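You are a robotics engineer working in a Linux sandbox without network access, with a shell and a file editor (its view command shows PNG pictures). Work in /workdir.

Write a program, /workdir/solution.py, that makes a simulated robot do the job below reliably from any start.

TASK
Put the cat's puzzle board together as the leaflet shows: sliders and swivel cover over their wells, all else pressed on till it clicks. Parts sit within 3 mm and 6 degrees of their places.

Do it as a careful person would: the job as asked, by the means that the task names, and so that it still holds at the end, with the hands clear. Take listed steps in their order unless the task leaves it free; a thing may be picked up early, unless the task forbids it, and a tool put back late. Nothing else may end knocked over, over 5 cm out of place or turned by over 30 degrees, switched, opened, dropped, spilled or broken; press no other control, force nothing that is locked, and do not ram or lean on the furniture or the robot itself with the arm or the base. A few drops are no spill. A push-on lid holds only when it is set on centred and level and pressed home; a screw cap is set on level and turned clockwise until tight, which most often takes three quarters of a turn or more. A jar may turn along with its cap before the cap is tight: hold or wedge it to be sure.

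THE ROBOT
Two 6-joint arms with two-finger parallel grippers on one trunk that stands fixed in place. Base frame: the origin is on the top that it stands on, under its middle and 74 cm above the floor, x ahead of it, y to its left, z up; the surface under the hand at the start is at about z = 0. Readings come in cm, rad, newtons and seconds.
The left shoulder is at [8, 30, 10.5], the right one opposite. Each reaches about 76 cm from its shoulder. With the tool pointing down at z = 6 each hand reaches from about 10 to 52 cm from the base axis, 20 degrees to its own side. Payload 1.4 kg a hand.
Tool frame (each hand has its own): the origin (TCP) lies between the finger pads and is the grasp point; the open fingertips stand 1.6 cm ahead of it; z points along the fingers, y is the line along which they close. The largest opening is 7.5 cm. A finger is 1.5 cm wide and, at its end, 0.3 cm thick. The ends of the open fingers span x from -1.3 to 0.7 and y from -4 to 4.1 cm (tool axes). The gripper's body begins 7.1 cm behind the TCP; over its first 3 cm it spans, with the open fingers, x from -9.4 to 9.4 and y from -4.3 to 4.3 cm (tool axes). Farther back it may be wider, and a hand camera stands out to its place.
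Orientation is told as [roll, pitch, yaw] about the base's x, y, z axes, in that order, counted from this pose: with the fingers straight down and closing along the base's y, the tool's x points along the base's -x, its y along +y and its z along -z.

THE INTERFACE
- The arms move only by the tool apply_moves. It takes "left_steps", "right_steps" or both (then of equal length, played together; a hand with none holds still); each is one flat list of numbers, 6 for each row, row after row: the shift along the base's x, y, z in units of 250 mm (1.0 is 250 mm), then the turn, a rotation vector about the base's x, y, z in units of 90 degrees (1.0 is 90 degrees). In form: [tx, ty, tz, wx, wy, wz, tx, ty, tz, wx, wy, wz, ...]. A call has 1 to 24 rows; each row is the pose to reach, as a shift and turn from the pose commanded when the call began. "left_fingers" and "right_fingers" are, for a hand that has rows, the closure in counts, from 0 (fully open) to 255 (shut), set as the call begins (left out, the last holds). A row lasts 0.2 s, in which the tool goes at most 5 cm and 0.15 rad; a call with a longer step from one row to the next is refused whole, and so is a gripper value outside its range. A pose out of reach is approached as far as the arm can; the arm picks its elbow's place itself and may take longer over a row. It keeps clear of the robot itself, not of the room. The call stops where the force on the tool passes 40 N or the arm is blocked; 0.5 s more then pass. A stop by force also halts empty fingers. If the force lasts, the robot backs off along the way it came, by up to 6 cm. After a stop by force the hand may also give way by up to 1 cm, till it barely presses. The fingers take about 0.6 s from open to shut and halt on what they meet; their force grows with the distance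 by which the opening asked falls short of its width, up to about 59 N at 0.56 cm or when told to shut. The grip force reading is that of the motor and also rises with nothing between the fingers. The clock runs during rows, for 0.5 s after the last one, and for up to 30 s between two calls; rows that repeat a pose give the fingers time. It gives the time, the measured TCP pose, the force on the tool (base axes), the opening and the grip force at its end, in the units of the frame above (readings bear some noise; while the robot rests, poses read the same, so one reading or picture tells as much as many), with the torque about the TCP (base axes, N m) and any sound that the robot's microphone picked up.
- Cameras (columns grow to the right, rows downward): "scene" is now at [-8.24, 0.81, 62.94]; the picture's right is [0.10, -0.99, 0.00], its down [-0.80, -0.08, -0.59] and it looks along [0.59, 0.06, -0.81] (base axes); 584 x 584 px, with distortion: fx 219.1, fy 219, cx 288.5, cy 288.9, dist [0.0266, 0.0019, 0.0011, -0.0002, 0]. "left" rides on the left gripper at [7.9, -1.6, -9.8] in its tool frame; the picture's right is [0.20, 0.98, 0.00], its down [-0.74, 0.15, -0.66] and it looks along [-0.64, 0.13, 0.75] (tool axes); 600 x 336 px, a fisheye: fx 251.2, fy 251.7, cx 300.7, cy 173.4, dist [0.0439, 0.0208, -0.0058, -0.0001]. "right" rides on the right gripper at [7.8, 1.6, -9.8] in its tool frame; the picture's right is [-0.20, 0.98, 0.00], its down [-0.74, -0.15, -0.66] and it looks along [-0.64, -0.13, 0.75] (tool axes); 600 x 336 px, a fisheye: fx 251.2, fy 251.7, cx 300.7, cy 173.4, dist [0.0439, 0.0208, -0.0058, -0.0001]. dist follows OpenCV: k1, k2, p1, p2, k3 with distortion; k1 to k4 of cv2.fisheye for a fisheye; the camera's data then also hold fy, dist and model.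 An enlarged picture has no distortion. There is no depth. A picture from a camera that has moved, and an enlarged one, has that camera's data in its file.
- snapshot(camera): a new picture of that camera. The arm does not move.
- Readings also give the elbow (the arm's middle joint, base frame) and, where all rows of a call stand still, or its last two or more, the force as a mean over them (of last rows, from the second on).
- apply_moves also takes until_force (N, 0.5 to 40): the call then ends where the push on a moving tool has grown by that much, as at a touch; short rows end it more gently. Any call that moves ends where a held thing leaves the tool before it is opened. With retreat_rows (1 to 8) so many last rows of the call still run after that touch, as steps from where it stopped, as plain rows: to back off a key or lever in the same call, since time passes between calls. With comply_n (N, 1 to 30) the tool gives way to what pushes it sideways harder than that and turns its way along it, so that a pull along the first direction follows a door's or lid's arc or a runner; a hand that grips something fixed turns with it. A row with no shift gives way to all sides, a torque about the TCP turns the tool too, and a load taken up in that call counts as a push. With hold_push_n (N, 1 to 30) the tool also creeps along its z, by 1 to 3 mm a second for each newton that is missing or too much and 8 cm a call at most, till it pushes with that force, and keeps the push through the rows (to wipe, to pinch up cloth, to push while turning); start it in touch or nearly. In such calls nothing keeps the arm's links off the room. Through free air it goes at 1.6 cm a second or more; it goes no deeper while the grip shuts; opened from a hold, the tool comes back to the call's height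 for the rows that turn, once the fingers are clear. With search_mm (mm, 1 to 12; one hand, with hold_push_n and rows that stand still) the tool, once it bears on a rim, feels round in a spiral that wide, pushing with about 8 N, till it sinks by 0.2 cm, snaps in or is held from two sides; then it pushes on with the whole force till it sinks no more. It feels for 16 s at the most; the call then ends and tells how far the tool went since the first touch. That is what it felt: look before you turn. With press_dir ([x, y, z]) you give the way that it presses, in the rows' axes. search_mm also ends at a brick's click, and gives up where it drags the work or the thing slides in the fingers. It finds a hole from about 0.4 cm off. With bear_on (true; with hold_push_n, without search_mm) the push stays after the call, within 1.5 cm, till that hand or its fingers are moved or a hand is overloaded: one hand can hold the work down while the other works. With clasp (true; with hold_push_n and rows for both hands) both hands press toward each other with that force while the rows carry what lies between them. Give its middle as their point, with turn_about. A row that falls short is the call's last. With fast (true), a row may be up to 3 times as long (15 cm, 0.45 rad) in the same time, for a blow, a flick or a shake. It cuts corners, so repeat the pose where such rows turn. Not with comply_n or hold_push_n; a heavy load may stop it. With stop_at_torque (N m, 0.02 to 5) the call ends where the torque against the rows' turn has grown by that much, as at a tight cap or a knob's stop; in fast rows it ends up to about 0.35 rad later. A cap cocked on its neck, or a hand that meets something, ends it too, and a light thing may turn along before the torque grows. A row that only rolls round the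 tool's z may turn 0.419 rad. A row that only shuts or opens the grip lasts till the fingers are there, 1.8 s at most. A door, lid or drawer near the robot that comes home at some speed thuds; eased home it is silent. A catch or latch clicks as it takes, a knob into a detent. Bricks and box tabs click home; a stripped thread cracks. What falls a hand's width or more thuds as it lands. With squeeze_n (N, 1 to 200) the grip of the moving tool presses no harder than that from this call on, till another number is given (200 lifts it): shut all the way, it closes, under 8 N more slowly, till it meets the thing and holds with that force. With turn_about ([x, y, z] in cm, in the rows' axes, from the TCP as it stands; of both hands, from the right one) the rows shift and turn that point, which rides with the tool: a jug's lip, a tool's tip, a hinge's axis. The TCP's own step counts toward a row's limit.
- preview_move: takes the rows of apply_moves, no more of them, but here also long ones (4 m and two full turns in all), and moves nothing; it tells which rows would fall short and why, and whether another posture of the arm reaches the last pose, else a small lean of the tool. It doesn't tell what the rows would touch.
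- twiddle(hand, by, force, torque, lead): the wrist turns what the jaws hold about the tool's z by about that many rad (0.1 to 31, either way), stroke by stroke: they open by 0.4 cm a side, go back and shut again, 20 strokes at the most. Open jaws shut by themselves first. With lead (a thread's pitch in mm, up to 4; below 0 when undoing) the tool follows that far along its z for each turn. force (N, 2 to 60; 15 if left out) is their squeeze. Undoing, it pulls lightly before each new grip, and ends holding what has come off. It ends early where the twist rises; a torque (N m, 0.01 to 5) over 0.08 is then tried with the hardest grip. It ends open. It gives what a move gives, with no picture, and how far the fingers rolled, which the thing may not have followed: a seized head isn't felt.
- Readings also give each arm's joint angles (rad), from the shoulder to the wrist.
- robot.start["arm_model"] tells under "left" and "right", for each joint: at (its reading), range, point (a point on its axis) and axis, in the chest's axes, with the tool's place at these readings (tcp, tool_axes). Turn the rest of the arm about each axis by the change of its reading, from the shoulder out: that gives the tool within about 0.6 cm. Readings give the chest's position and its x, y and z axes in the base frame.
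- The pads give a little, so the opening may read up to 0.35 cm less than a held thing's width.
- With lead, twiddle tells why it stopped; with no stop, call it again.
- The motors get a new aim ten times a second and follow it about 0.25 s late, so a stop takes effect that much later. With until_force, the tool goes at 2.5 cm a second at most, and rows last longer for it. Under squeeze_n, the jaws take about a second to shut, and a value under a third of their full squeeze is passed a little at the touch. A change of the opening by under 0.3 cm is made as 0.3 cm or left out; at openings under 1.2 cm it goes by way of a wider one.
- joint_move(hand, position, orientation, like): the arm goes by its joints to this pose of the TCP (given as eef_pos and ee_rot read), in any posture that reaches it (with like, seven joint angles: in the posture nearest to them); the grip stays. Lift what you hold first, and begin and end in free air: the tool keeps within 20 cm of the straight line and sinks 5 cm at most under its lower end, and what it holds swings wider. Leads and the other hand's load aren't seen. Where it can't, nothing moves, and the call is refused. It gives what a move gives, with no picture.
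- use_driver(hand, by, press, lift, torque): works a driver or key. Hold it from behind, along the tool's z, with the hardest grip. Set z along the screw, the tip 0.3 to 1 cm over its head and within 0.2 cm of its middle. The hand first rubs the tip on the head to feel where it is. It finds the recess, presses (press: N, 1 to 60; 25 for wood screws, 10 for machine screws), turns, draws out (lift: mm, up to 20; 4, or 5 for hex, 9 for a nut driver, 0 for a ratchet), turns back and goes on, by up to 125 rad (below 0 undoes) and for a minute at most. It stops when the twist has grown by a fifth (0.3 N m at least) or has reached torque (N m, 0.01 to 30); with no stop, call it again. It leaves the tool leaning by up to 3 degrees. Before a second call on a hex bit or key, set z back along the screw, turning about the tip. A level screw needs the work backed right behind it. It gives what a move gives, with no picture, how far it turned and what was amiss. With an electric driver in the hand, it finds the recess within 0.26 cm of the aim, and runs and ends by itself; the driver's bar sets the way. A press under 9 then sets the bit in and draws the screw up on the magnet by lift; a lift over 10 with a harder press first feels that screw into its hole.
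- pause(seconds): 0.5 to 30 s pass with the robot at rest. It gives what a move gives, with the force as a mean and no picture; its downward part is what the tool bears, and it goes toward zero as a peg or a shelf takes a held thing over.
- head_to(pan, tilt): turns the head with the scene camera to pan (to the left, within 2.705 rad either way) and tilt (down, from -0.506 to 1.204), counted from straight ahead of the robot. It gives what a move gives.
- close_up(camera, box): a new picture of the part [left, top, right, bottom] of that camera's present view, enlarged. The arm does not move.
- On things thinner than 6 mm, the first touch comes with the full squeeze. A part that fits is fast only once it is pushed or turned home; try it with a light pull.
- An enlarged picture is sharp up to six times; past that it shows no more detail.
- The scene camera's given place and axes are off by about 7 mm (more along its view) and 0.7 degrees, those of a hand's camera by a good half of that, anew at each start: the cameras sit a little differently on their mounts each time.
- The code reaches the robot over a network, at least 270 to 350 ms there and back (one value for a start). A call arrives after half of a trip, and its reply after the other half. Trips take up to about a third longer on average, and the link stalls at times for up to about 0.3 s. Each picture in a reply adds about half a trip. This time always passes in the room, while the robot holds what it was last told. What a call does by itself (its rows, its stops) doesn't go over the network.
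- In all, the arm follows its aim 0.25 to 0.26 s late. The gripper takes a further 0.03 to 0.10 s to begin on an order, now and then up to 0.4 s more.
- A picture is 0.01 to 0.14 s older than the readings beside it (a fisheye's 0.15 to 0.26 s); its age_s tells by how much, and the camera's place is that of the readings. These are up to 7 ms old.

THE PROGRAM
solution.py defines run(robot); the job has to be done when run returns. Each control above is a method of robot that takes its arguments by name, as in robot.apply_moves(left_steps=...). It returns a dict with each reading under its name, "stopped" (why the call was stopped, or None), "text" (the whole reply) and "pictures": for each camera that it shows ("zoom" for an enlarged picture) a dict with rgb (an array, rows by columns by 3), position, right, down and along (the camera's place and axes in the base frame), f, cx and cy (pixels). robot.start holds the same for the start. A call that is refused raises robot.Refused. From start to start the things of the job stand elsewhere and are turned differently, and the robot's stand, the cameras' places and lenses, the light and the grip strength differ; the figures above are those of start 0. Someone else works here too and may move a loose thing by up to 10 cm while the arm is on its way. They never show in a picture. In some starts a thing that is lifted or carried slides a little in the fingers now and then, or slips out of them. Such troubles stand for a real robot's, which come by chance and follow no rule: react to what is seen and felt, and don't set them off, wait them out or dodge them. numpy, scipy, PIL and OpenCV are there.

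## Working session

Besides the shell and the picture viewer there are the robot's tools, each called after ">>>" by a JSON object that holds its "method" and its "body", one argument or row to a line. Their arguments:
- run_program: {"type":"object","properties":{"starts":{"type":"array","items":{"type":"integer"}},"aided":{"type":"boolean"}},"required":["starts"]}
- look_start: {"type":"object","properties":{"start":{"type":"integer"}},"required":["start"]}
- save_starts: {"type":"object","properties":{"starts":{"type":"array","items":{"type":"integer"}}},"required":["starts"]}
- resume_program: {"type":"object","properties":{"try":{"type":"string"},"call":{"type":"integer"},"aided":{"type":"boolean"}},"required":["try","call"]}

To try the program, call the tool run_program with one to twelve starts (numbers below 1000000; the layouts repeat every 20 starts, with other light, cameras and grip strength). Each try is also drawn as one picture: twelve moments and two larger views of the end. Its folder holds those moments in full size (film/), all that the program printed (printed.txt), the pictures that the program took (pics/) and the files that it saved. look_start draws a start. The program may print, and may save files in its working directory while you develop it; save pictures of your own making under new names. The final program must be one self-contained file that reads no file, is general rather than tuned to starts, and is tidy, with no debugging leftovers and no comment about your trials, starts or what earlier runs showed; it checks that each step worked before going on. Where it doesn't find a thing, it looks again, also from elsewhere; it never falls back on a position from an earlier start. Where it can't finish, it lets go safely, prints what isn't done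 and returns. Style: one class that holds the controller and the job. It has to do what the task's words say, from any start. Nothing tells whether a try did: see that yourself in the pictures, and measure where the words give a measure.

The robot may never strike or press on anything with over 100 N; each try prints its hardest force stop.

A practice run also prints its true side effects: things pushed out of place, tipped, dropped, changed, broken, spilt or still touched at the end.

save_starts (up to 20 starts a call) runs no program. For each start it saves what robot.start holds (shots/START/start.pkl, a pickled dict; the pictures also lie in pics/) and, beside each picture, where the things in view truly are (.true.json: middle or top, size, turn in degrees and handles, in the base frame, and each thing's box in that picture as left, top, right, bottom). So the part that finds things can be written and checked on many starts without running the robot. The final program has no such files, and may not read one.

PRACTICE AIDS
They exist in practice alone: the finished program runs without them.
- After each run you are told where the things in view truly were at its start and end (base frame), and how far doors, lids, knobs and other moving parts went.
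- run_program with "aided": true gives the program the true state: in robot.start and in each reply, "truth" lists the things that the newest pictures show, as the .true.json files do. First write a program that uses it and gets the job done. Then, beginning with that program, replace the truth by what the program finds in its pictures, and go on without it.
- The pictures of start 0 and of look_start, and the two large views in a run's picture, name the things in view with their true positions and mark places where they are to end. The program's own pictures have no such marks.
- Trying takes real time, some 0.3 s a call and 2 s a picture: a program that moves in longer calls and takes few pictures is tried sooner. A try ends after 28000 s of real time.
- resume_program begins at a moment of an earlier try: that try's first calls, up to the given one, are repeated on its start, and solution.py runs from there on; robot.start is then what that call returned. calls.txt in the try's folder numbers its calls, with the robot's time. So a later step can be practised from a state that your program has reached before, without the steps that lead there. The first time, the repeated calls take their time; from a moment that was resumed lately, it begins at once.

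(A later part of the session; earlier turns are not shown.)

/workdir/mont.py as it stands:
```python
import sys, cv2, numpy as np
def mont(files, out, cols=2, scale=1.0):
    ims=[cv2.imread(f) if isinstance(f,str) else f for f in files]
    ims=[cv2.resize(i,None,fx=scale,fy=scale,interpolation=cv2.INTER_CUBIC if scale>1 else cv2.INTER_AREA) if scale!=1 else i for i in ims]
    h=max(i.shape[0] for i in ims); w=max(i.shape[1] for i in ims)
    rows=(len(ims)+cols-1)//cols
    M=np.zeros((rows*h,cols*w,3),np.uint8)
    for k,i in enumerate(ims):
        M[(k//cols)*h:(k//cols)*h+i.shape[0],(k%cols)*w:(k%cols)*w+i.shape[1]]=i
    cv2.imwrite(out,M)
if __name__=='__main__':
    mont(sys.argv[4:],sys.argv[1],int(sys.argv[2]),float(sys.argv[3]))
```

>>> {"method": "run_program", "body": {
  "starts": [0,1,2,3,4,5,6,7,8,9,10,11],
  "aided": true
}}

```text
start 0: the program ran to its end; ended at 7 s after 7 calls; force stops 0; side effects: none; picture: runs/007_start0/film.png
truly, at the start (base frame, cm): cat puzzle base middle [27.6, 8.8, 2.0], turned -90.0 degrees; green slider middle [36.3, -15.2, 2.3], turned 124.0 degrees; green slider middle [21.5, -24.7, 2.2], turned -24.0 degrees; yellow swivel cover middle [31.5, -28.0, 2.3], turned -90.0 degrees; teal treat pot middle [22.2, 39.8, 3.0], turned -148.0 degrees; yellow treat pot middle [47.0, 46.1, 2.9], turned -52.0 degrees; orange treat pot middle [38.2, 31.3, 2.5], turned 75.0 degrees; purple peg middle [33.1, 46.0, 1.7], turned -34.0 degrees; purple peg middle [42.8, 39.1, 1.7], turned -94.0 degrees; purple peg middle [34.3, 38.1, 1.7], turned -12.0 degrees; red stop block middle [45.5, -16.5, 1.9], turned -136.0 degrees; blue tunnel middle [45.9, -30.3, 3.5], turned 71.0 degrees; black pin cap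 middle [23.6, -33.3, 1.8], turned -69.0 degrees; slider board middle [34.0, -23.5, 0.4], turned -90.0 degrees; treat pot board middle [34.0, 37.5, 0.4], turned -90.0 degrees; cat puzzle leaflet middle [60.5, 13.0, 13.3], turned -95.0 degrees
truly, at the end (base frame, cm): cat puzzle base middle [27.6, 8.8, 2.0], turned -90.0 degrees; green slider middle [36.3, -15.2, 2.3], turned 124.0 degrees; green slider middle [21.5, -24.7, 2.2], turned -24.0 degrees; yellow swivel cover middle [31.5, -28.0, 2.3], turned -90.0 degrees; teal treat pot middle [22.2, 39.8, 3.0], turned -148.0 degrees; yellow treat pot middle [47.0, 46.1, 2.9], turned -52.0 degrees; orange treat pot middle [38.2, 31.3, 2.5], turned 75.0 degrees; purple peg middle [33.1, 46.0, 1.7], turned -34.0 degrees; purple peg middle [42.8, 39.1, 1.7], turned -94.0 degrees; purple peg middle [34.3, 38.1, 1.7], turned -12.0 degrees; red stop block middle [45.5, -16.5, 1.9], turned -136.0 degrees; blue tunnel middle [45.9, -30.3, 3.5], turned 71.0 degrees; black pin cap middle [23.6, -33.3, 1.8], turned -69.0 degrees; treat pot board middle [34.0, 37.5, 0.4], turned -90.0 degrees
t: 4.3
left_eef_pos: [0.24, 55.8, 17.8]
left_ee_rot: [0.002, -0.119, 1.798]
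left_force: [0.2, -0.4, -0.7]
left_moment: [0.0, -0.03, 0.03]
left_gripper_width: 7.5
left_grasp_force: 0.1
left_joint angles: [-1.791, 0.049, 0.0, 1.55, 1.424, 1.573, 0.007]
left_elbow: [5.29, 33.21, 36.92]
right_eef_pos: [-0.02, -55.8, 17.73]
right_ee_rot: [-0.002, -0.122, -1.799]
right_force: [-0.5, -2.1, 1.5]
right_moment: [0.07, -0.01, -0.03]
right_gripper_width: 7.5
right_grasp_force: 0.0
right_joint angles: [-1.799, 0.047, 0.0, 1.555, 1.417, 1.573, 0.0]
right_elbow: [5.29, -33.21, 36.9]
left joints allow a turn about the tool's z of: [2.094, -2.094]
right joints allow a turn about the tool's z of: [2.094, -2.094]
chest position: [0.01, 0.0, 10.5]
chest axes: [[1.0, 0.0, 0.0], [0.0, 1.0, 0.0], [0.0, 0.0, 1.0]]
head pan, tilt: [0.105, 0.941]
[186, 199, 401, 414]
[81, 194, 288, 401]
[319, 208, 536, 425]

start 1: the program ran to its end; ended at 8 s after 7 calls; force stops 0; side effects: none; picture: runs/007_start1/film.png
truly, at the start (base frame, cm): cat puzzle base middle [28.8, 8.3, 2.0], turned -91.0 degrees; green slider middle [46.6, -14.7, 2.3], turned 167.0 degrees; green slider middle [37.6, -19.5, 2.3], turned -18.0 degrees; yellow swivel cover middle [36.4, -31.7, 2.3], turned 135.0 degrees; teal treat pot middle [11.4, 43.3, 2.3], turned 15.0 degrees; yellow treat pot middle [36.1, 39.1, 3.2], turned -168.0 degrees; orange treat pot middle [45.7, 27.4, 2.3], turned -86.0 degrees; purple peg middle [50.4, 42.1, 0.9], turned 158.0 degrees; purple peg middle [30.2, 46.1, 1.8], turned -19.0 degrees; red stop block middle [46.9, -26.6, 1.9], turned 101.0 degrees; blue tunnel middle [24.1, -34.1, 3.2], turned 134.0 degrees; black pin cap middle [21.3, -24.8, 1.0], turned 89.0 degrees; slider board middle [36.3, -23.8, 0.4], turned -90.0 degrees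; treat pot board middle [34.0, 37.5, 0.4], turned -90.0 degrees; cat puzzle leaflet middle [61.1, 7.5, 13.3], turned -90.0 degrees
truly, at the end (base frame, cm): cat puzzle base middle [28.8, 8.3, 2.0], turned -91.0 degrees; green slider middle [46.6, -14.7, 2.3], turned 167.0 degrees; green slider middle [37.6, -19.5, 2.3], turned -18.0 degrees; yellow swivel cover middle [36.4, -31.7, 2.3], turned 135.0 degrees; teal treat pot middle [11.4, 43.3, 2.3], turned 15.0 degrees; yellow treat pot middle [36.1, 39.1, 3.2], turned -168.0 degrees; orange treat pot middle [45.7, 27.4, 2.3], turned -86.0 degrees; purple peg middle [50.4, 42.1, 0.9], turned 158.0 degrees; purple peg middle [30.2, 46.1, 1.8], turned -19.0 degrees; purple peg middle [14.3, 33.3, 1.0], turned -152.0 degrees; red stop block middle [46.9, -26.6, 1.9], turned 101.0 degrees; blue tunnel middle [24.1, -34.1, 3.2], turned 134.0 degrees; black pin cap middle [21.3, -24.8, 1.0], turned 89.0 degrees; treat pot board middle [34.0, 37.5, 0.4], turned -90.0 degrees
t: 4.3
left_eef_pos: [-0.0, 55.94, 17.81]
left_ee_rot: [0.002, -0.119, 1.803]
left_force: [-0.1, -0.2, -1.1]
left_moment: [0.07, 0.0, -0.01]
left_gripper_width: 7.5
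left_grasp_force: 0.1
left_joint angles: [-1.798, 0.056, 0.0, 1.541, 1.424, 1.573, 0.003]
left_elbow: [5.19, 33.41, 36.87]
right_eef_pos: [0.01, -55.89, 17.74]
right_ee_rot: [-0.002, -0.122, -1.8]
right_force: [-0.8, -2.6, 1.1]
right_moment: [-0.01, 0.02, -0.05]
right_gripper_width: 7.5
right_grasp_force: 0.1
right_joint angles: [-1.798, 0.052, 0.0, 1.55, 1.419, 1.573, 0.002]
right_elbow: [5.21, -33.28, 36.92]
left joints allow a turn about the tool's z of: [2.094, -2.094]
right joints allow a turn about the tool's z of: [2.094, -2.094]
chest position: [-0.01, -0.01, 10.5]
chest axes: [[1.0, 0.0, 0.0], [0.0, 1.0, 0.0], [0.0, 0.0, 1.0]]
head pan, tilt: [0.093, 0.972]
[167, 174, 418, 425]
[43, 169, 285, 411]
[323, 185, 573, 434]

start 2: the program ran to its end; ended at 8 s after 7 calls; force stops 0; side effects: none; picture: runs/007_start2/film.png
truly, at the start (base frame, cm): cat puzzle base middle [26.7, 2.9, 2.0], turned -90.0 degrees; green slider middle [20.5, -22.5, 2.3], turned -90.0 degrees; green slider middle [28.5, -22.5, 2.3], turned -90.0 degrees; yellow swivel cover middle [21.4, -30.3, 2.3], turned 162.0 degrees; teal treat pot middle [29.0, 27.5, 3.8], turned -90.0 degrees; yellow treat pot middle [21.2, 43.8, 2.9], turned 44.0 degrees; orange treat pot middle [39.4, 33.7, 2.5], turned -179.0 degrees; purple peg middle [38.7, 40.2, 1.7], turned 76.0 degrees; purple peg middle [28.1, 38.0, 1.7], turned 110.0 degrees; purple peg middle [22.7, 33.9, 1.7], turned -44.0 degrees; red stop block middle [36.0, -21.1, 1.9], turned 31.0 degrees; blue tunnel middle [38.2, -31.6, 3.5], turned -70.0 degrees; black pin cap middle [19.9, -38.0, 1.8], turned -73.0 degrees; slider board middle [29.0, -28.5, 0.4], turned -90.0 degrees; treat pot board middle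 [29.0, 32.5, 0.4], turned -90.0 degrees; cat puzzle leaflet middle [57.1, -1.9, 13.3], turned -89.0 degrees
truly, at the end (base frame, cm): cat puzzle base middle [26.7, 2.9, 2.0], turned -90.0 degrees; green slider middle [20.5, -22.5, 2.3], turned -90.0 degrees; green slider middle [28.5, -22.5, 2.3], turned -90.0 degrees; yellow swivel cover middle [21.4, -30.3, 2.3], turned 162.0 degrees; teal treat pot middle [29.0, 27.5, 3.8], turned -90.0 degrees; yellow treat pot middle [21.2, 43.8, 2.9], turned 44.0 degrees; orange treat pot middle [39.4, 33.7, 2.5], turned -179.0 degrees; purple peg middle [38.7, 40.2, 1.7], turned 76.0 degrees; purple peg middle [28.1, 38.0, 1.7], turned 110.0 degrees; purple peg middle [22.7, 33.9, 1.7], turned -44.0 degrees; red stop block middle [36.0, -21.1, 1.9], turned 31.0 degrees; blue tunnel middle [38.2, -31.6, 3.5], turned -70.0 degrees; black pin cap middle [19.9, -38.0, 1.8], turned -73.0 degrees; treat pot board middle [29.0, 32.5, 0.4], turned -90.0 degrees; slider board middle [29.0, -28.5, 0.4], turned -90.0 degrees
t: 4.3
left_eef_pos: [0.02, 55.93, 17.68]
left_ee_rot: [0.002, -0.122, 1.799]
left_force: [-0.3, 2.2, 0.1]
left_moment: [0.03, 0.0, 0.02]
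left_gripper_width: 7.5
left_grasp_force: 0.0
left_joint angles: [-1.798, 0.052, 0.0, 1.552, 1.417, 1.573, 0.002]
left_elbow: [5.18, 33.29, 36.91]
right_eef_pos: [-0.16, -55.87, 17.63]
right_ee_rot: [-0.002, -0.12, -1.799]
right_force: [0.2, 3.0, -2.5]
right_moment: [-0.04, -0.01, 0.02]
right_gripper_width: 7.5
right_grasp_force: 0.0
right_joint angles: [-1.803, 0.052, 0.0, 1.553, 1.414, 1.571, -0.003]
right_elbow: [5.18, -33.29, 36.89]
left joints allow a turn about the tool's z of: [2.094, -2.094]
right joints allow a turn about the tool's z of: [2.094, -2.094]
chest position: [0.01, -0.01, 10.49]
chest axes: [[1.0, 0.0, 0.0], [0.0, 1.0, 0.0], [0.0, 0.0, 1.0]]
head pan, tilt: [0.099, 1.086]
[159, 126, 428, 395]
[24, 118, 287, 381]
[326, 143, 584, 401]

start 3: the program ran to its end; ended at 8 s after 7 calls; force stops 0; side effects: none; picture: runs/007_start3/film.png
truly, at the start (base frame, cm): cat puzzle base middle [36.8, -6.8, 2.0], turned -92.0 degrees; green slider middle [30.5, -32.5, 2.3], turned -90.0 degrees; green slider middle [38.5, -32.5, 2.3], turned -90.0 degrees; yellow swivel cover middle [28.8, -39.6, 2.3], turned -174.0 degrees; teal treat pot middle [39.0, 17.5, 3.8], turned -90.0 degrees; yellow treat pot middle [28.8, 32.3, 3.2], turned 98.0 degrees; orange treat pot middle [37.7, 32.1, 2.5], turned -151.0 degrees; purple peg middle [45.4, 24.6, 1.7], turned 44.0 degrees; purple peg middle [28.4, 22.3, 1.7], turned -124.0 degrees; purple peg middle [45.4, 30.6, 1.7], turned 95.0 degrees; red stop block middle [47.0, -32.5, 1.9], turned -90.0 degrees; blue tunnel middle [50.2, -43.5, 3.5], turned -82.0 degrees; black pin cap middle [39.2, -25.3, 1.2], turned 88.0 degrees; treat pot board middle [39.0, 22.5, 0.4], turned -90.0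 degrees; slider board middle [39.0, -38.5, 0.4], turned -90.0 degrees; cat puzzle leaflet middle [66.9, -9.9, 13.3], turned -88.0 degrees
truly, at the end (base frame, cm): cat puzzle base middle [36.8, -6.8, 2.0], turned -92.0 degrees; green slider middle [30.5, -32.5, 2.3], turned -90.0 degrees; green slider middle [38.5, -32.5, 2.3], turned -90.0 degrees; yellow swivel cover middle [28.8, -39.6, 2.3], turned -174.0 degrees; teal treat pot middle [39.0, 17.5, 3.8], turned -90.0 degrees; yellow treat pot middle [28.8, 32.3, 3.2], turned 98.0 degrees; orange treat pot middle [37.7, 32.1, 2.5], turned -151.0 degrees; purple peg middle [45.4, 24.6, 1.7], turned 44.0 degrees; purple peg middle [28.4, 22.3, 1.7], turned -124.0 degrees; purple peg middle [45.4, 30.6, 1.7], turned 95.0 degrees; red stop block middle [47.0, -32.5, 1.9], turned -90.0 degrees; blue tunnel middle [50.2, -43.5, 3.5], turned -82.0 degrees; black pin cap middle [39.2, -25.3, 1.2], turned 88.0 degrees; slider board middle [39.0, -38.5, 0.4], turned -90.0 degrees
t: 4.3
left_eef_pos: [0.03, 55.81, 17.74]
left_ee_rot: [-0.002, -0.119, 1.799]
left_force: [-0.9, 4.8, 3.4]
left_moment: [-0.02, 0.04, 0.01]
left_gripper_width: 7.51
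left_grasp_force: 0.0
left_joint angles: [-1.799, 0.052, 0.0, 1.548, 1.422, 1.569, 0.0]
left_elbow: [5.2, 33.29, 36.92]
right_eef_pos: [0.08, -55.8, 17.68]
right_ee_rot: [0.002, -0.122, -1.798]
right_force: [0.3, -3.4, 2.7]
right_moment: [0.03, 0.02, -0.02]
right_gripper_width: 7.51
right_grasp_force: 0.1
right_joint angles: [-1.798, 0.047, 0.0, 1.557, 1.415, 1.569, 0.0]
right_elbow: [5.31, -33.11, 36.9]
left joints allow a turn about the tool's z of: [2.094, -2.094]
right joints allow a turn about the tool's z of: [2.094, -2.094]
chest position: [0.0, 0.01, 10.51]
chest axes: [[1.0, 0.0, 0.0], [0.0, 1.0, 0.0], [0.0, 0.0, 1.0]]
head pan, tilt: [-0.079, 0.925]
[153, 197, 385, 428]
[20, 204, 252, 436]
[288, 195, 507, 414]

start 4: the program ran to its end; ended at 8 s after 7 calls; force stops 0; side effects: none; picture: runs/007_start4/film.png
truly, at the start (base frame, cm): cat puzzle base middle [39.8, 6.7, 2.0], turned -90.0 degrees; green slider middle [30.5, -17.5, 2.3], turned -90.0 degrees; green slider middle [38.5, -17.5, 2.3], turned -90.0 degrees; yellow swivel cover middle [34.5, -35.2, 2.1], turned -115.0 degrees; teal treat pot middle [24.2, 44.6, 2.3], turned -177.0 degrees; yellow treat pot middle [31.0, 32.5, 3.2], turned -90.0 degrees; orange treat pot middle [42.7, 48.4, 2.3], turned 168.0 degrees; purple peg middle [34.6, 44.7, 1.7], turned -161.0 degrees; purple peg middle [50.5, 39.7, 1.8], turned 166.0 degrees; purple peg middle [42.5, 30.7, 1.8], turned -58.0 degrees; red stop block middle [49.3, -22.7, 1.9], turned 154.0 degrees; blue tunnel middle [44.8, -31.4, 3.5], turned -112.0 degrees; black pin cap middle [31.8, -25.2, 1.8], turned -77.0 degrees; slider board middle [39.0, -23.5, 0.4], turned -90.0 degrees; treat pot board middle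 [39.0, 37.5, 0.4], turned -90.0 degrees
truly, at the end (base frame, cm): cat puzzle base middle [39.8, 6.7, 2.0], turned -90.0 degrees; green slider middle [30.5, -17.5, 2.3], turned -90.0 degrees; green slider middle [38.5, -17.5, 2.3], turned -90.0 degrees; yellow swivel cover middle [34.5, -35.2, 2.1], turned -115.0 degrees; teal treat pot middle [24.2, 44.6, 2.3], turned -177.0 degrees; yellow treat pot middle [31.0, 32.5, 3.2], turned -90.0 degrees; orange treat pot middle [42.7, 48.4, 2.3], turned 168.0 degrees; purple peg middle [34.6, 44.7, 1.7], turned -161.0 degrees; purple peg middle [50.5, 39.7, 1.8], turned 166.0 degrees; purple peg middle [42.5, 30.7, 1.8], turned -58.0 degrees; red stop block middle [49.3, -22.7, 1.9], turned 154.0 degrees; blue tunnel middle [44.8, -31.4, 3.5], turned -112.0 degrees; black pin cap middle [31.8, -25.2, 1.8], turned -77.0 degrees
t: 4.4
left_eef_pos: [-0.03, 55.84, 17.79]
left_ee_rot: [0.002, -0.124, 1.796]
left_force: [-2.3, 5.8, 3.0]
left_moment: [0.0, -0.04, -0.02]
left_gripper_width: 7.5
left_grasp_force: 0.1
left_joint angles: [-1.799, 0.049, 0.0, 1.55, 1.419, 1.573, -0.003]
left_elbow: [5.32, 33.18, 36.89]
right_eef_pos: [0.11, -55.85, 17.83]
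right_ee_rot: [-0.005, -0.12, -1.794]
right_force: [-1.3, -4.6, 2.5]
right_moment: [0.03, -0.04, 0.02]
right_gripper_width: 7.5
right_grasp_force: 0.1
right_joint angles: [-1.792, 0.051, 0.0, 1.546, 1.424, 1.576, 0.002]
right_elbow: [5.31, -33.3, 36.91]
left joints allow a turn about the tool's z of: [2.094, -2.094]
right joints allow a turn about the tool's z of: [2.094, -2.094]
chest position: [0.01, -0.01, 10.51]
chest axes: [[1.0, 0.0, 0.0], [0.0, 1.0, 0.0], [0.0, 0.0, 1.0]]
head pan, tilt: [0.124, 0.944]
[191, 201, 401, 411]
[90, 195, 291, 396]
[320, 210, 535, 425]

start 5: the program ran to its end; ended at 7 s after 7 calls; force stops 0; side effects: none; picture: runs/007_start5/film.png
truly, at the start (base frame, cm): cat puzzle base middle [35.2, -7.7, 2.0], turned -89.0 degrees; green slider middle [30.5, -32.5, 2.3], turned -90.0 degrees; green slider middle [38.5, -32.5, 2.3], turned -90.0 degrees; yellow swivel cover middle [35.6, -41.1, 2.3], turned -23.0 degrees; teal treat pot middle [40.2, 21.6, 3.0], turned 49.0 degrees; yellow treat pot middle [39.8, 30.0, 3.2], turned -122.0 degrees; orange treat pot middle [29.8, 33.7, 2.2], turned 48.0 degrees; purple peg middle [41.0, 14.6, 1.7], turned 43.0 degrees; purple peg middle [48.3, 23.3, 1.8], turned -163.0 degrees; purple peg middle [25.8, 21.8, 1.4], turned -156.0 degrees; red stop block middle [50.3, -31.4, 1.9], turned 51.0 degrees; blue tunnel middle [49.9, -43.0, 3.5], turned 38.0 degrees; black pin cap middle [43.9, -34.4, 1.8], turned 179.0 degrees; treat pot board middle [39.0, 22.5, 0.4], turned -90.0 degrees; slider board middle [39.0, -38.5, 0.4], turned -90.0 degrees; cat puzzle leaflet middle [66.0, -4.7, 13.3], turned -87.0 degrees
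truly, at the end (base frame, cm): cat puzzle base middle [35.2, -7.7, 2.0], turned -89.0 degrees; green slider middle [30.5, -32.5, 2.3], turned -90.0 degrees; green slider middle [38.5, -32.5, 2.3], turned -90.0 degrees; yellow swivel cover middle [35.6, -41.1, 2.3], turned -23.0 degrees; teal treat pot middle [40.2, 21.6, 3.0], turned 49.0 degrees; yellow treat pot middle [39.8, 30.0, 3.2], turned -122.0 degrees; orange treat pot middle [29.8, 33.7, 2.2], turned 48.0 degrees; purple peg middle [41.0, 14.6, 1.7], turned 43.0 degrees; purple peg middle [48.3, 23.3, 1.8], turned -163.0 degrees; purple peg middle [25.8, 21.8, 1.4], turned -156.0 degrees; red stop block middle [50.3, -31.4, 1.9], turned 51.0 degrees; blue tunnel middle [49.9, -43.0, 3.5], turned 38.0 degrees; black pin cap middle [43.9, -34.4, 1.8], turned 179.0 degrees; slider board middle [39.0, -38.5, 0.4], turned -90.0 degrees
t: 4.3
left_eef_pos: [-0.14, 55.91, 17.7]
left_ee_rot: [0.0, -0.121, 1.801]
left_force: [-1.6, 4.6, 3.0]
left_moment: [0.01, -0.03, 0.0]
left_gripper_width: 7.5
left_grasp_force: 0.1
left_joint angles: [-1.803, 0.054, 0.0, 1.55, 1.417, 1.571, -0.002]
left_elbow: [5.2, 33.32, 36.88]
right_eef_pos: [-0.05, -55.76, 17.66]
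right_ee_rot: [0.0, -0.122, -1.8]
right_force: [0.8, 3.0, -3.4]
right_moment: [-0.07, 0.01, -0.09]
right_gripper_width: 7.5
right_grasp_force: 0.1
right_joint angles: [-1.801, 0.047, 0.0, 1.559, 1.415, 1.571, -0.002]
right_elbow: [5.29, -33.1, 36.9]
left joints allow a turn about the tool's z of: [2.094, -2.094]
right joints allow a turn about the tool's z of: [2.094, -2.094]
chest position: [-0.0, -0.01, 10.5]
chest axes: [[1.0, 0.0, 0.0], [0.0, 1.0, 0.0], [0.0, 0.0, 1.0]]
head pan, tilt: [-0.066, 0.948]
[163, 196, 381, 414]
[39, 202, 256, 419]
[290, 195, 498, 402]

start 6: the program ran to its end; ended at 8 s after 7 calls; force stops 0; side effects: none; picture: runs/007_start6/film.png
truly, at the start (base frame, cm): cat puzzle base middle [34.9, 3.2, 2.0], turned -90.0 degrees; green slider middle [40.3, -27.8, 2.3], turned 180.0 degrees; green slider middle [33.9, -29.0, 2.3], turned -173.0 degrees; yellow swivel cover middle [27.6, -39.6, 2.1], turned -78.0 degrees; teal treat pot middle [36.6, 31.4, 3.0], turned 163.0 degrees; yellow treat pot middle [25.7, 32.8, 2.9], turned 5.0 degrees; orange treat pot middle [50.2, 42.0, 2.5], turned 76.0 degrees; purple peg middle [46.4, 29.9, 1.7], turned -83.0 degrees; purple peg middle [40.9, 38.3, 1.7], turned 1.0 degrees; purple peg middle [34.1, 38.0, 1.7], turned 102.0 degrees; red stop block middle [51.3, -17.7, 1.7], turned 140.0 degrees; blue tunnel middle [37.2, -38.7, 3.1], turned 102.0 degrees; black pin cap middle [25.8, -30.6, 1.0], turned 82.0 degrees; treat pot board middle [39.0, 32.5, 0.4], turned -90.0 degrees; slider board middle [39.0, -28.5, 0.4], turned -90.0 degrees; cat puzzle leaflet middle [66.5, 1.4, 13.3], turned -87.0 degrees
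truly, at the end (base frame, cm): cat puzzle base middle [34.9, 3.2, 2.0], turned -90.0 degrees; green slider middle [40.3, -27.8, 2.3], turned 180.0 degrees; green slider middle [33.9, -29.0, 2.3], turned -173.0 degrees; yellow swivel cover middle [27.6, -39.6, 2.1], turned -78.0 degrees; teal treat pot middle [36.6, 31.4, 3.0], turned 163.0 degrees; yellow treat pot middle [25.7, 32.8, 2.9], turned 5.0 degrees; orange treat pot middle [50.2, 42.0, 2.5], turned 76.0 degrees; purple peg middle [46.4, 29.9, 1.7], turned -83.0 degrees; purple peg middle [40.9, 38.3, 1.7], turned 1.0 degrees; purple peg middle [34.1, 38.0, 1.7], turned 102.0 degrees; red stop block middle [51.3, -17.7, 1.7], turned 140.0 degrees; blue tunnel middle [37.2, -38.7, 3.1], turned 102.0 degrees; black pin cap middle [25.8, -30.6, 1.0], turned 82.0 degrees
t: 4.4
left_eef_pos: [-0.03, 55.9, 17.74]
left_ee_rot: [0.0, -0.124, 1.798]
left_force: [-0.4, 1.3, -0.9]
left_moment: [-0.02, -0.01, 0.0]
left_gripper_width: 7.49
left_grasp_force: 0.0
left_joint angles: [-1.799, 0.051, 0.0, 1.55, 1.417, 1.571, -0.002]
left_elbow: [5.21, 33.31, 36.91]
right_eef_pos: [0.05, -55.88, 17.64]
right_ee_rot: [0.0, -0.122, -1.801]
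right_force: [-0.2, 0.6, 0.1]
right_moment: [0.02, 0.02, 0.0]
right_gripper_width: 7.49
right_grasp_force: 0.1
right_joint angles: [-1.798, 0.049, 0.0, 1.555, 1.414, 1.571, 0.003]
right_elbow: [5.3, -33.22, 36.9]
left joints allow a turn about the tool's z of: [2.094, -2.094]
right joints allow a turn about the tool's z of: [2.094, -2.094]
chest position: [0.0, -0.01, 10.5]
chest axes: [[1.0, 0.0, 0.0], [0.0, 1.0, 0.0], [0.0, 0.0, 1.0]]
head pan, tilt: [-0.073, 0.967]
[166, 194, 377, 404]
[46, 201, 256, 410]
[289, 192, 490, 393]

start 7: the program ran to its end; ended at 8 s after 7 calls; force stops 0; side effects: none; picture: runs/007_start7/film.png
truly, at the start (base frame, cm): cat puzzle base middle [28.1, 12.3, 2.0], turned -87.0 degrees; green slider middle [25.5, -12.5, 2.3], turned -90.0 degrees; green slider middle [33.5, -12.5, 2.3], turned -90.0 degrees; yellow swivel cover middle [32.2, -24.9, 2.3], turned -45.0 degrees; teal treat pot middle [38.7, 39.8, 3.0], turned 152.0 degrees; yellow treat pot middle [26.0, 37.5, 3.2], turned -90.0 degrees; orange treat pot middle [32.2, 49.3, 2.5], turned -115.0 degrees; purple peg middle [45.3, 43.8, 1.7], turned -115.0 degrees; purple peg middle [22.8, 46.8, 1.7], turned -104.0 degrees; purple peg middle [39.2, 50.8, 1.7], turned -109.0 degrees; red stop block middle [46.3, -9.7, 1.9], turned -132.0 degrees; blue tunnel middle [44.9, -23.9, 3.5], turned 47.0 degrees; black pin cap middle [24.6, -28.0, 1.8], turned -111.0 degrees; slider board middle [34.0, -18.5, 0.4], turned -90.0 degrees; treat pot board middle [34.0, 42.5, 0.4], turned -90.0 degrees; cat puzzle leaflet middle [60.7, 9.2, 13.3], turned -90.0 degrees
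truly, at the end (base frame, cm): cat puzzle base middle [28.1, 12.3, 2.0], turned -87.0 degrees; green slider middle [25.5, -12.5, 2.3], turned -90.0 degrees; green slider middle [33.5, -12.5, 2.3], turned -90.0 degrees; yellow swivel cover middle [32.2, -24.9, 2.3], turned -45.0 degrees; teal treat pot middle [38.7, 39.8, 3.0], turned 152.0 degrees; yellow treat pot middle [26.0, 37.5, 3.2], turned -90.0 degrees; orange treat pot middle [32.2, 49.3, 2.5], turned -115.0 degrees; purple peg middle [45.3, 43.8, 1.7], turned -115.0 degrees; purple peg middle [22.8, 46.8, 1.7], turned -104.0 degrees; purple peg middle [39.2, 50.8, 1.7], turned -109.0 degrees; red stop block middle [46.3, -9.7, 1.9], turned -132.0 degrees; blue tunnel middle [44.9, -23.9, 3.5], turned 47.0 degrees; black pin cap middle [24.6, -28.0, 1.8], turned -111.0 degrees; treat pot board middle [34.0, 42.5, 0.4], turned -90.0 degrees
t: 4.3
left_eef_pos: [-0.05, 55.78, 17.68]
left_ee_rot: [0.0, -0.122, 1.799]
left_force: [-0.4, 2.0, 2.2]
left_moment: [-0.03, -0.07, -0.03]
left_gripper_width: 7.5
left_grasp_force: 0.0
left_joint angles: [-1.801, 0.047, 0.0, 1.557, 1.415, 1.571, 0.0]
left_elbow: [5.32, 33.21, 36.88]
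right_eef_pos: [-0.06, -55.86, 17.73]
right_ee_rot: [0.0, -0.126, -1.801]
right_force: [1.9, 2.9, -3.3]
right_moment: [-0.03, 0.02, -0.06]
right_gripper_width: 7.5
right_grasp_force: 0.1
right_joint angles: [-1.801, 0.047, 0.0, 1.555, 1.414, 1.571, 0.0]
right_elbow: [5.3, -33.11, 36.9]
left joints allow a turn about the tool's z of: [2.094, -2.094]
right joints allow a turn about the tool's z of: [2.094, -2.094]
chest position: [-0.01, -0.01, 10.51]
chest axes: [[1.0, 0.0, 0.0], [0.0, 1.0, 0.0], [0.0, 0.0, 1.0]]
head pan, tilt: [0.187, 1.007]
[177, 163, 436, 422]
[57, 147, 308, 398]
[335, 190, 584, 439]

start 8: the program ran to its end; ended at 7 s after 7 calls; force stops 0; side effects: none; picture: runs/007_start8/film.png
truly, at the start (base frame, cm): cat puzzle base middle [33.5, 10.4, 2.0], turned -88.0 degrees; green slider middle [29.6, -28.7, 2.3], turned 172.0 degrees; green slider middle [39.4, -13.9, 2.3], turned -92.0 degrees; yellow swivel cover middle [37.0, -26.8, 2.3], turned 99.0 degrees; teal treat pot middle [39.0, 37.5, 3.8], turned -90.0 degrees; yellow treat pot middle [30.7, 40.7, 3.2], turned 95.0 degrees; orange treat pot middle [50.7, 50.6, 2.5], turned -50.0 degrees; purple peg middle [32.5, 56.3, 1.0], turned -92.0 degrees; purple peg middle [43.9, 56.2, 1.0], turned -102.0 degrees; purple peg middle [35.8, 44.6, 1.7], turned 170.0 degrees; red stop block middle [50.4, -15.8, 1.9], turned -157.0 degrees; blue tunnel middle [50.4, -28.9, 3.1], turned 160.0 degrees; black pin cap middle [42.2, -29.1, 1.8], turned 21.0 degrees; slider board middle [39.7, -19.9, 0.4], turned -92.0 degrees; treat pot board middle [39.0, 42.5, 0.4], turned -90.0 degrees
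truly, at the end (base frame, cm): cat puzzle base middle [33.5, 10.4, 2.0], turned -88.0 degrees; green slider middle [29.6, -28.7, 2.3], turned 172.0 degrees; green slider middle [39.4, -13.9, 2.3], turned -92.0 degrees; yellow swivel cover middle [37.0, -26.8, 2.3], turned 99.0 degrees; teal treat pot middle [39.0, 37.5, 3.8], turned -90.0 degrees; yellow treat pot middle [30.7, 40.7, 3.2], turned 95.0 degrees; orange treat pot middle [50.7, 50.6, 2.5], turned -50.0 degrees; purple peg middle [32.5, 56.3, 1.0], turned -92.0 degrees; purple peg middle [43.9, 56.2, 1.0], turned -102.0 degrees; purple peg middle [35.8, 44.6, 1.7], turned 170.0 degrees; red stop block middle [50.4, -15.8, 1.9], turned -157.0 degrees; blue tunnel middle [50.4, -28.9, 3.1], turned 160.0 degrees; black pin cap middle [42.2, -29.1, 1.8], turned 21.0 degrees; treat pot board middle [39.0, 42.5, 0.4], turned -90.0 degrees
t: 4.3
left_eef_pos: [-0.04, 55.77, 17.81]
left_ee_rot: [0.004, -0.119, 1.8]
left_force: [0.0, 0.1, -0.1]
left_moment: [-0.07, 0.06, 0.02]
left_gripper_width: 7.5
left_grasp_force: 0.1
left_joint angles: [-1.799, 0.051, 0.0, 1.548, 1.422, 1.574, 0.0]
left_elbow: [5.18, 33.19, 36.91]
right_eef_pos: [0.02, -55.82, 17.74]
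right_ee_rot: [0.002, -0.12, -1.801]
right_force: [0.5, -0.3, 0.1]
right_moment: [0.05, 0.08, -0.01]
right_gripper_width: 7.5
right_grasp_force: 0.1
right_joint angles: [-1.799, 0.051, 0.0, 1.55, 1.421, 1.569, 0.002]
right_elbow: [5.19, -33.2, 36.9]
left joints allow a turn about the tool's z of: [2.094, -2.094]
right joints allow a turn about the tool's z of: [2.094, -2.094]
chest position: [-0.0, -0.01, 10.51]
chest axes: [[1.0, 0.0, 0.0], [0.0, 1.0, 0.0], [0.0, 0.0, 1.0]]
head pan, tilt: [0.215, 1.049]
[175, 143, 448, 416]
[50, 122, 317, 389]
[340, 185, 584, 428]

start 9: the program ran to its end; ended at 8 s after 7 calls; force stops 0; side effects: none; picture: runs/007_start9/film.png
truly, at the start (base frame, cm): cat puzzle base middle [37.3, 6.7, 2.0], turned -95.0 degrees; green slider middle [28.0, -24.1, 2.3], turned -107.0 degrees; green slider middle [38.5, -17.5, 2.3], turned -90.0 degrees; yellow swivel cover middle [36.5, -28.0, 2.3], turned -90.0 degrees; teal treat pot middle [37.8, 36.6, 3.0], turned -40.0 degrees; yellow treat pot middle [25.8, 36.6, 2.9], turned -145.0 degrees; orange treat pot middle [47.0, 32.5, 2.5], turned -90.0 degrees; purple peg middle [54.7, 37.0, 1.0], turned -176.0 degrees; purple peg middle [35.0, 46.4, 1.7], turned -17.0 degrees; purple peg middle [42.9, 46.2, 1.7], turned 174.0 degrees; red stop block middle [44.6, -19.8, 1.9], turned 167.0 degrees; blue tunnel middle [51.7, -28.2, 3.1], turned -5.0 degrees; black pin cap middle [41.1, -35.5, 1.0], turned 180.0 degrees; slider board middle [39.0, -23.5, 0.4], turned -90.0 degrees; treat pot board middle [39.0, 37.5, 0.4], turned -90.0 degrees; cat puzzle leaflet middle [66.3, -2.1, 13.3], turned -89.0 degrees
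truly, at the end (base frame, cm): cat puzzle base middle [37.3, 6.7, 2.0], turned -95.0 degrees; green slider middle [28.0, -24.1, 2.3], turned -107.0 degrees; green slider middle [38.5, -17.5, 2.3], turned -90.0 degrees; yellow swivel cover middle [36.5, -28.0, 2.3], turned -90.0 degrees; teal treat pot middle [37.8, 36.6, 3.0], turned -40.0 degrees; yellow treat pot middle [25.8, 36.6, 2.9], turned -145.0 degrees; orange treat pot middle [47.0, 32.5, 2.5], turned -90.0 degrees; purple peg middle [54.7, 37.0, 1.0], turned -176.0 degrees; purple peg middle [35.0, 46.4, 1.7], turned -17.0 degrees; purple peg middle [42.9, 46.2, 1.7], turned 174.0 degrees; red stop block middle [44.6, -19.8, 1.9], turned 167.0 degrees; blue tunnel middle [51.7, -28.2, 3.1], turned -5.0 degrees; black pin cap middle [41.1, -35.5, 1.0], turned 180.0 degrees
t: 4.3
left_eef_pos: [-0.07, 55.75, 17.86]
left_ee_rot: [0.0, -0.125, 1.801]
left_force: [-0.3, 2.2, 0.5]
left_moment: [0.05, 0.0, 0.08]
left_gripper_width: 7.51
left_grasp_force: 0.1
left_joint angles: [-1.803, 0.045, 0.0, 1.552, 1.421, 1.571, 0.0]
left_elbow: [5.3, 33.1, 36.9]
right_eef_pos: [-0.24, -56.02, 17.71]
right_ee_rot: [0.001, -0.12, -1.799]
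right_force: [-0.3, -4.6, 2.3]
right_moment: [0.02, 0.05, -0.01]
right_gripper_width: 7.51
right_grasp_force: 0.2
right_joint angles: [-1.808, 0.059, 0.0, 1.543, 1.419, 1.567, -0.009]
right_elbow: [5.19, -33.41, 36.91]
left joints allow a turn about the tool's z of: [2.094, -2.094]
right joints allow a turn about the tool's z of: [2.094, -2.094]
chest position: [-0.0, -0.0, 10.5]
chest axes: [[1.0, 0.0, 0.0], [0.0, 1.0, 0.0], [0.0, 0.0, 1.0]]
head pan, tilt: [0.105, 0.841]
[156, 207, 436, 487]
[21, 201, 288, 468]
[329, 233, 584, 488]

start 10: the program ran to its end; ended at 8 s after 7 calls; force stops 0; side effects: none; picture: runs/007_start10/film.png
truly, at the start (base frame, cm): cat puzzle base middle [31.8, -2.9, 2.0], turned -94.0 degrees; green slider middle [25.5, -27.5, 2.3], turned -90.0 degrees; green slider middle [36.8, -29.1, 2.3], turned -157.0 degrees; yellow swivel cover middle [31.5, -38.0, 2.3], turned -90.0 degrees; teal treat pot middle [34.3, 23.1, 3.8], turned -92.0 degrees; yellow treat pot middle [26.3, 23.4, 3.2], turned -92.0 degrees; orange treat pot middle [21.9, 32.7, 2.3], turned -14.0 degrees; purple peg middle [39.9, 19.8, 1.7], turned -170.0 degrees; purple peg middle [45.5, 23.7, 1.7], turned -100.0 degrees; purple peg middle [31.3, 35.5, 1.8], turned -162.0 degrees; red stop block middle [24.2, -44.7, 1.7], turned 163.0 degrees; blue tunnel middle [42.5, -40.6, 3.5], turned -60.0 degrees; black pin cap middle [26.3, -34.5, 1.8], turned -174.0 degrees; treat pot board middle [34.5, 28.1, 0.4], turned -92.0 degrees; slider board middle [34.0, -33.5, 0.4], turned -90.0 degrees; cat puzzle leaflet middle [60.6, -5.5, 13.3], turned -92.0 degrees
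truly, at the end (base frame, cm): cat puzzle base middle [31.8, -2.9, 2.0], turned -94.0 degrees; green slider middle [25.5, -27.5, 2.3], turned -90.0 degrees; green slider middle [36.8, -29.1, 2.3], turned -157.0 degrees; yellow swivel cover middle [31.5, -38.0, 2.3], turned -90.0 degrees; teal treat pot middle [34.3, 23.1, 3.8], turned -92.0 degrees; yellow treat pot middle [26.3, 23.4, 3.2], turned -92.0 degrees; orange treat pot middle [21.9, 32.7, 2.3], turned -14.0 degrees; purple peg middle [39.9, 19.8, 1.7], turned -170.0 degrees; purple peg middle [45.5, 23.7, 1.7], turned -100.0 degrees; purple peg middle [31.3, 35.5, 1.8], turned -162.0 degrees; red stop block middle [24.2, -44.7, 1.7], turned 163.0 degrees; blue tunnel middle [42.5, -40.6, 3.5], turned -60.0 degrees; black pin cap middle [26.3, -34.5, 1.8], turned -174.0 degrees
t: 4.3
left_eef_pos: [-0.1, 56.01, 17.64]
left_ee_rot: [0.0, -0.126, 1.799]
left_force: [-0.7, 3.4, -0.8]
left_moment: [0.01, 0.06, 0.1]
left_gripper_width: 7.5
left_grasp_force: 0.0
left_joint angles: [-1.801, 0.052, 0.0, 1.553, 1.41, 1.571, -0.002]
left_elbow: [5.2, 33.3, 36.9]
right_eef_pos: [-0.17, -55.86, 17.84]
right_ee_rot: [0.0, -0.124, -1.8]
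right_force: [-0.1, -1.2, -0.7]
right_moment: [-0.03, 0.02, -0.06]
right_gripper_width: 7.5
right_grasp_force: 0.0
right_joint angles: [-1.805, 0.051, 0.0, 1.546, 1.421, 1.569, -0.005]
right_elbow: [5.18, -33.2, 36.89]
left joints allow a turn about the tool's z of: [2.094, -2.094]
right joints allow a turn about the tool's z of: [2.094, -2.094]
chest position: [-0.01, 0.0, 10.5]
chest axes: [[1.0, 0.0, 0.0], [0.0, 1.0, 0.0], [0.0, 0.0, 1.0]]
head pan, tilt: [-0.12, 1.035]
[138, 157, 387, 406]
[0, 172, 242, 415]
[278, 150, 516, 388]

start 11: the program ran to its end; ended at 8 s after 7 calls; force stops 0; side effects: none; picture: runs/007_start11/film.png
truly, at the start (base frame, cm): cat puzzle base middle [39.2, -2.6, 2.0], turned -96.0 degrees; green slider middle [30.5, -27.5, 2.3], turned -90.0 degrees; green slider middle [40.1, -25.2, 2.3], turned 89.0 degrees; yellow swivel cover middle [30.1, -42.7, 2.3], turned 157.0 degrees; teal treat pot middle [38.5, 31.3, 3.0], turned 135.0 degrees; yellow treat pot middle [27.1, 26.9, 3.2], turned 0.0 degrees; orange treat pot middle [51.9, 24.5, 2.3], turned -90.0 degrees; purple peg middle [47.1, 37.9, 1.6], turned 129.0 degrees; purple peg middle [52.6, 33.0, 1.3], turned -24.0 degrees; purple peg middle [38.8, 36.6, 1.7], turned -153.0 degrees; red stop block middle [47.0, -27.5, 1.9], turned -90.0 degrees; blue tunnel middle [51.4, -43.4, 3.2], turned -125.0 degrees; black pin cap middle [30.2, -35.2, 1.8], turned -93.0 degrees; treat pot board middle [39.0, 27.5, 0.4], turned -90.0 degrees; slider board middle [39.0, -33.5, 0.4], turned -90.0 degrees; cat puzzle leaflet middle [66.6, -2.7, 13.3], turned -92.0 degrees
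truly, at the end (base frame, cm): cat puzzle base middle [39.2, -2.6, 2.0], turned -96.0 degrees; green slider middle [30.5, -27.5, 2.3], turned -90.0 degrees; green slider middle [40.1, -25.2, 2.3], turned 89.0 degrees; yellow swivel cover middle [30.1, -42.7, 2.3], turned 157.0 degrees; teal treat pot middle [38.5, 31.3, 3.0], turned 135.0 degrees; yellow treat pot middle [27.1, 26.9, 3.2], turned 0.0 degrees; orange treat pot middle [51.9, 24.5, 2.3], turned -90.0 degrees; purple peg middle [47.1, 37.9, 1.6], turned 129.0 degrees; purple peg middle [52.6, 33.0, 1.3], turned -24.0 degrees; purple peg middle [38.8, 36.6, 1.7], turned -153.0 degrees; red stop block middle [47.0, -27.5, 1.9], turned -90.0 degrees; blue tunnel middle [51.4, -43.4, 3.2], turned -125.0 degrees; black pin cap middle [30.2, -35.2, 1.8], turned -93.0 degrees
t: 4.3
left_eef_pos: [-0.03, 55.71, 17.91]
left_ee_rot: [-0.002, -0.121, 1.801]
left_force: [1.2, -3.2, -3.1]
left_moment: [0.06, 0.01, -0.02]
left_gripper_width: 7.51
left_grasp_force: 0.1
left_joint angles: [-1.803, 0.047, 0.0, 1.548, 1.428, 1.569, -0.002]
left_elbow: [5.28, 33.09, 36.91]
right_eef_pos: [-0.06, -55.78, 17.68]
right_ee_rot: [0.0, -0.121, -1.801]
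right_force: [-0.1, -0.1, 0.8]
right_moment: [-0.01, -0.03, 0.0]
right_gripper_width: 7.51
right_grasp_force: 0.1
right_joint angles: [-1.801, 0.049, 0.0, 1.555, 1.417, 1.571, 0.0]
right_elbow: [5.3, -33.18, 36.9]
left joints allow a turn about the tool's z of: [2.094, -2.094]
right joints allow a turn about the tool's z of: [2.094, -2.094]
chest position: [0.0, -0.01, 10.5]
chest axes: [[1.0, 0.0, 0.0], [0.0, 1.0, 0.0], [0.0, 0.0, 1.0]]
head pan, tilt: [-0.073, 0.944]
[160, 196, 381, 416]
[34, 202, 255, 423]
[289, 194, 499, 404]
```

```bash
cd /workdir; ls -la --time-style=full-iso runs/*/data.pkl
```

```text
-rw-r--r-- 1 agent agent 7561669 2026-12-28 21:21:47.066992384 +0000 runs/007_start0/data.pkl
-rw-r--r-- 1 agent agent 7560830 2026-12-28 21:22:09.646993464 +0000 runs/007_start1/data.pkl
-rw-r--r-- 1 agent agent 7560640 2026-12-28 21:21:48.514992454 +0000 runs/007_start10/data.pkl
-rw-r--r-- 1 agent agent 7560659 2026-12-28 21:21:48.478992452 +0000 runs/007_start11/data.pkl
-rw-r--r-- 1 agent agent 7562687 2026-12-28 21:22:26.738994281 +0000 runs/007_start2/data.pkl
-rw-r--r-- 1 agent agent 7561656 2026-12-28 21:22:29.346994406 +0000 runs/007_start3/data.pkl
-rw-r--r-- 1 agent agent 7560517 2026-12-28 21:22:30.910994480 +0000 runs/007_start4/data.pkl
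-rw-r--r-- 1 agent agent 7561648 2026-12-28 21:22:09.486993456 +0000 runs/007_start5/data.pkl
-rw-r--r-- 1 agent agent 7560644 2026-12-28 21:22:08.526993410 +0000 runs/007_start6/data.pkl
-rw-r--r-- 1 agent agent 7561678 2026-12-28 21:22:08.490993409 +0000 runs/007_start7/data.pkl
-rw-r--r-- 1 agent agent 7561537 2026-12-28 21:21:48.566992456 +0000 runs/007_start8/data.pkl
-rw-r--r-- 1 agent agent 7560644 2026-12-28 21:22:27.002994294 +0000 runs/007_start9/data.pkl
```

```bash
cd /workdir && python3 mont.py v/a.png 4 0.8 $(for s in 0 1 2 3 4 5 6 7 8 9 10 11; do ls runs/007_start$s/pics/*.png | grep -v 000_ | sed -n 3p; done) && python3 mont.py v/b.png 4 0.8 $(for s in 0 1 2 3 4 5 6 7 8 9 10 11; do ls runs/007_start$s/pics/*.png | grep -v 000_ | sed -n 4p; done); ls runs/007_start0/pics
```

```text
000_left.json
000_left.png
000_right.json
000_right.png
000_scene.json
000_scene.png
002_scene.json
002_scene.png
003_zoom.json
003_zoom.png
004_zoom.json
004_zoom.png
005_zoom.json
005_zoom.png
006_left.json
006_left.png
007_right.json
007_right.png
```

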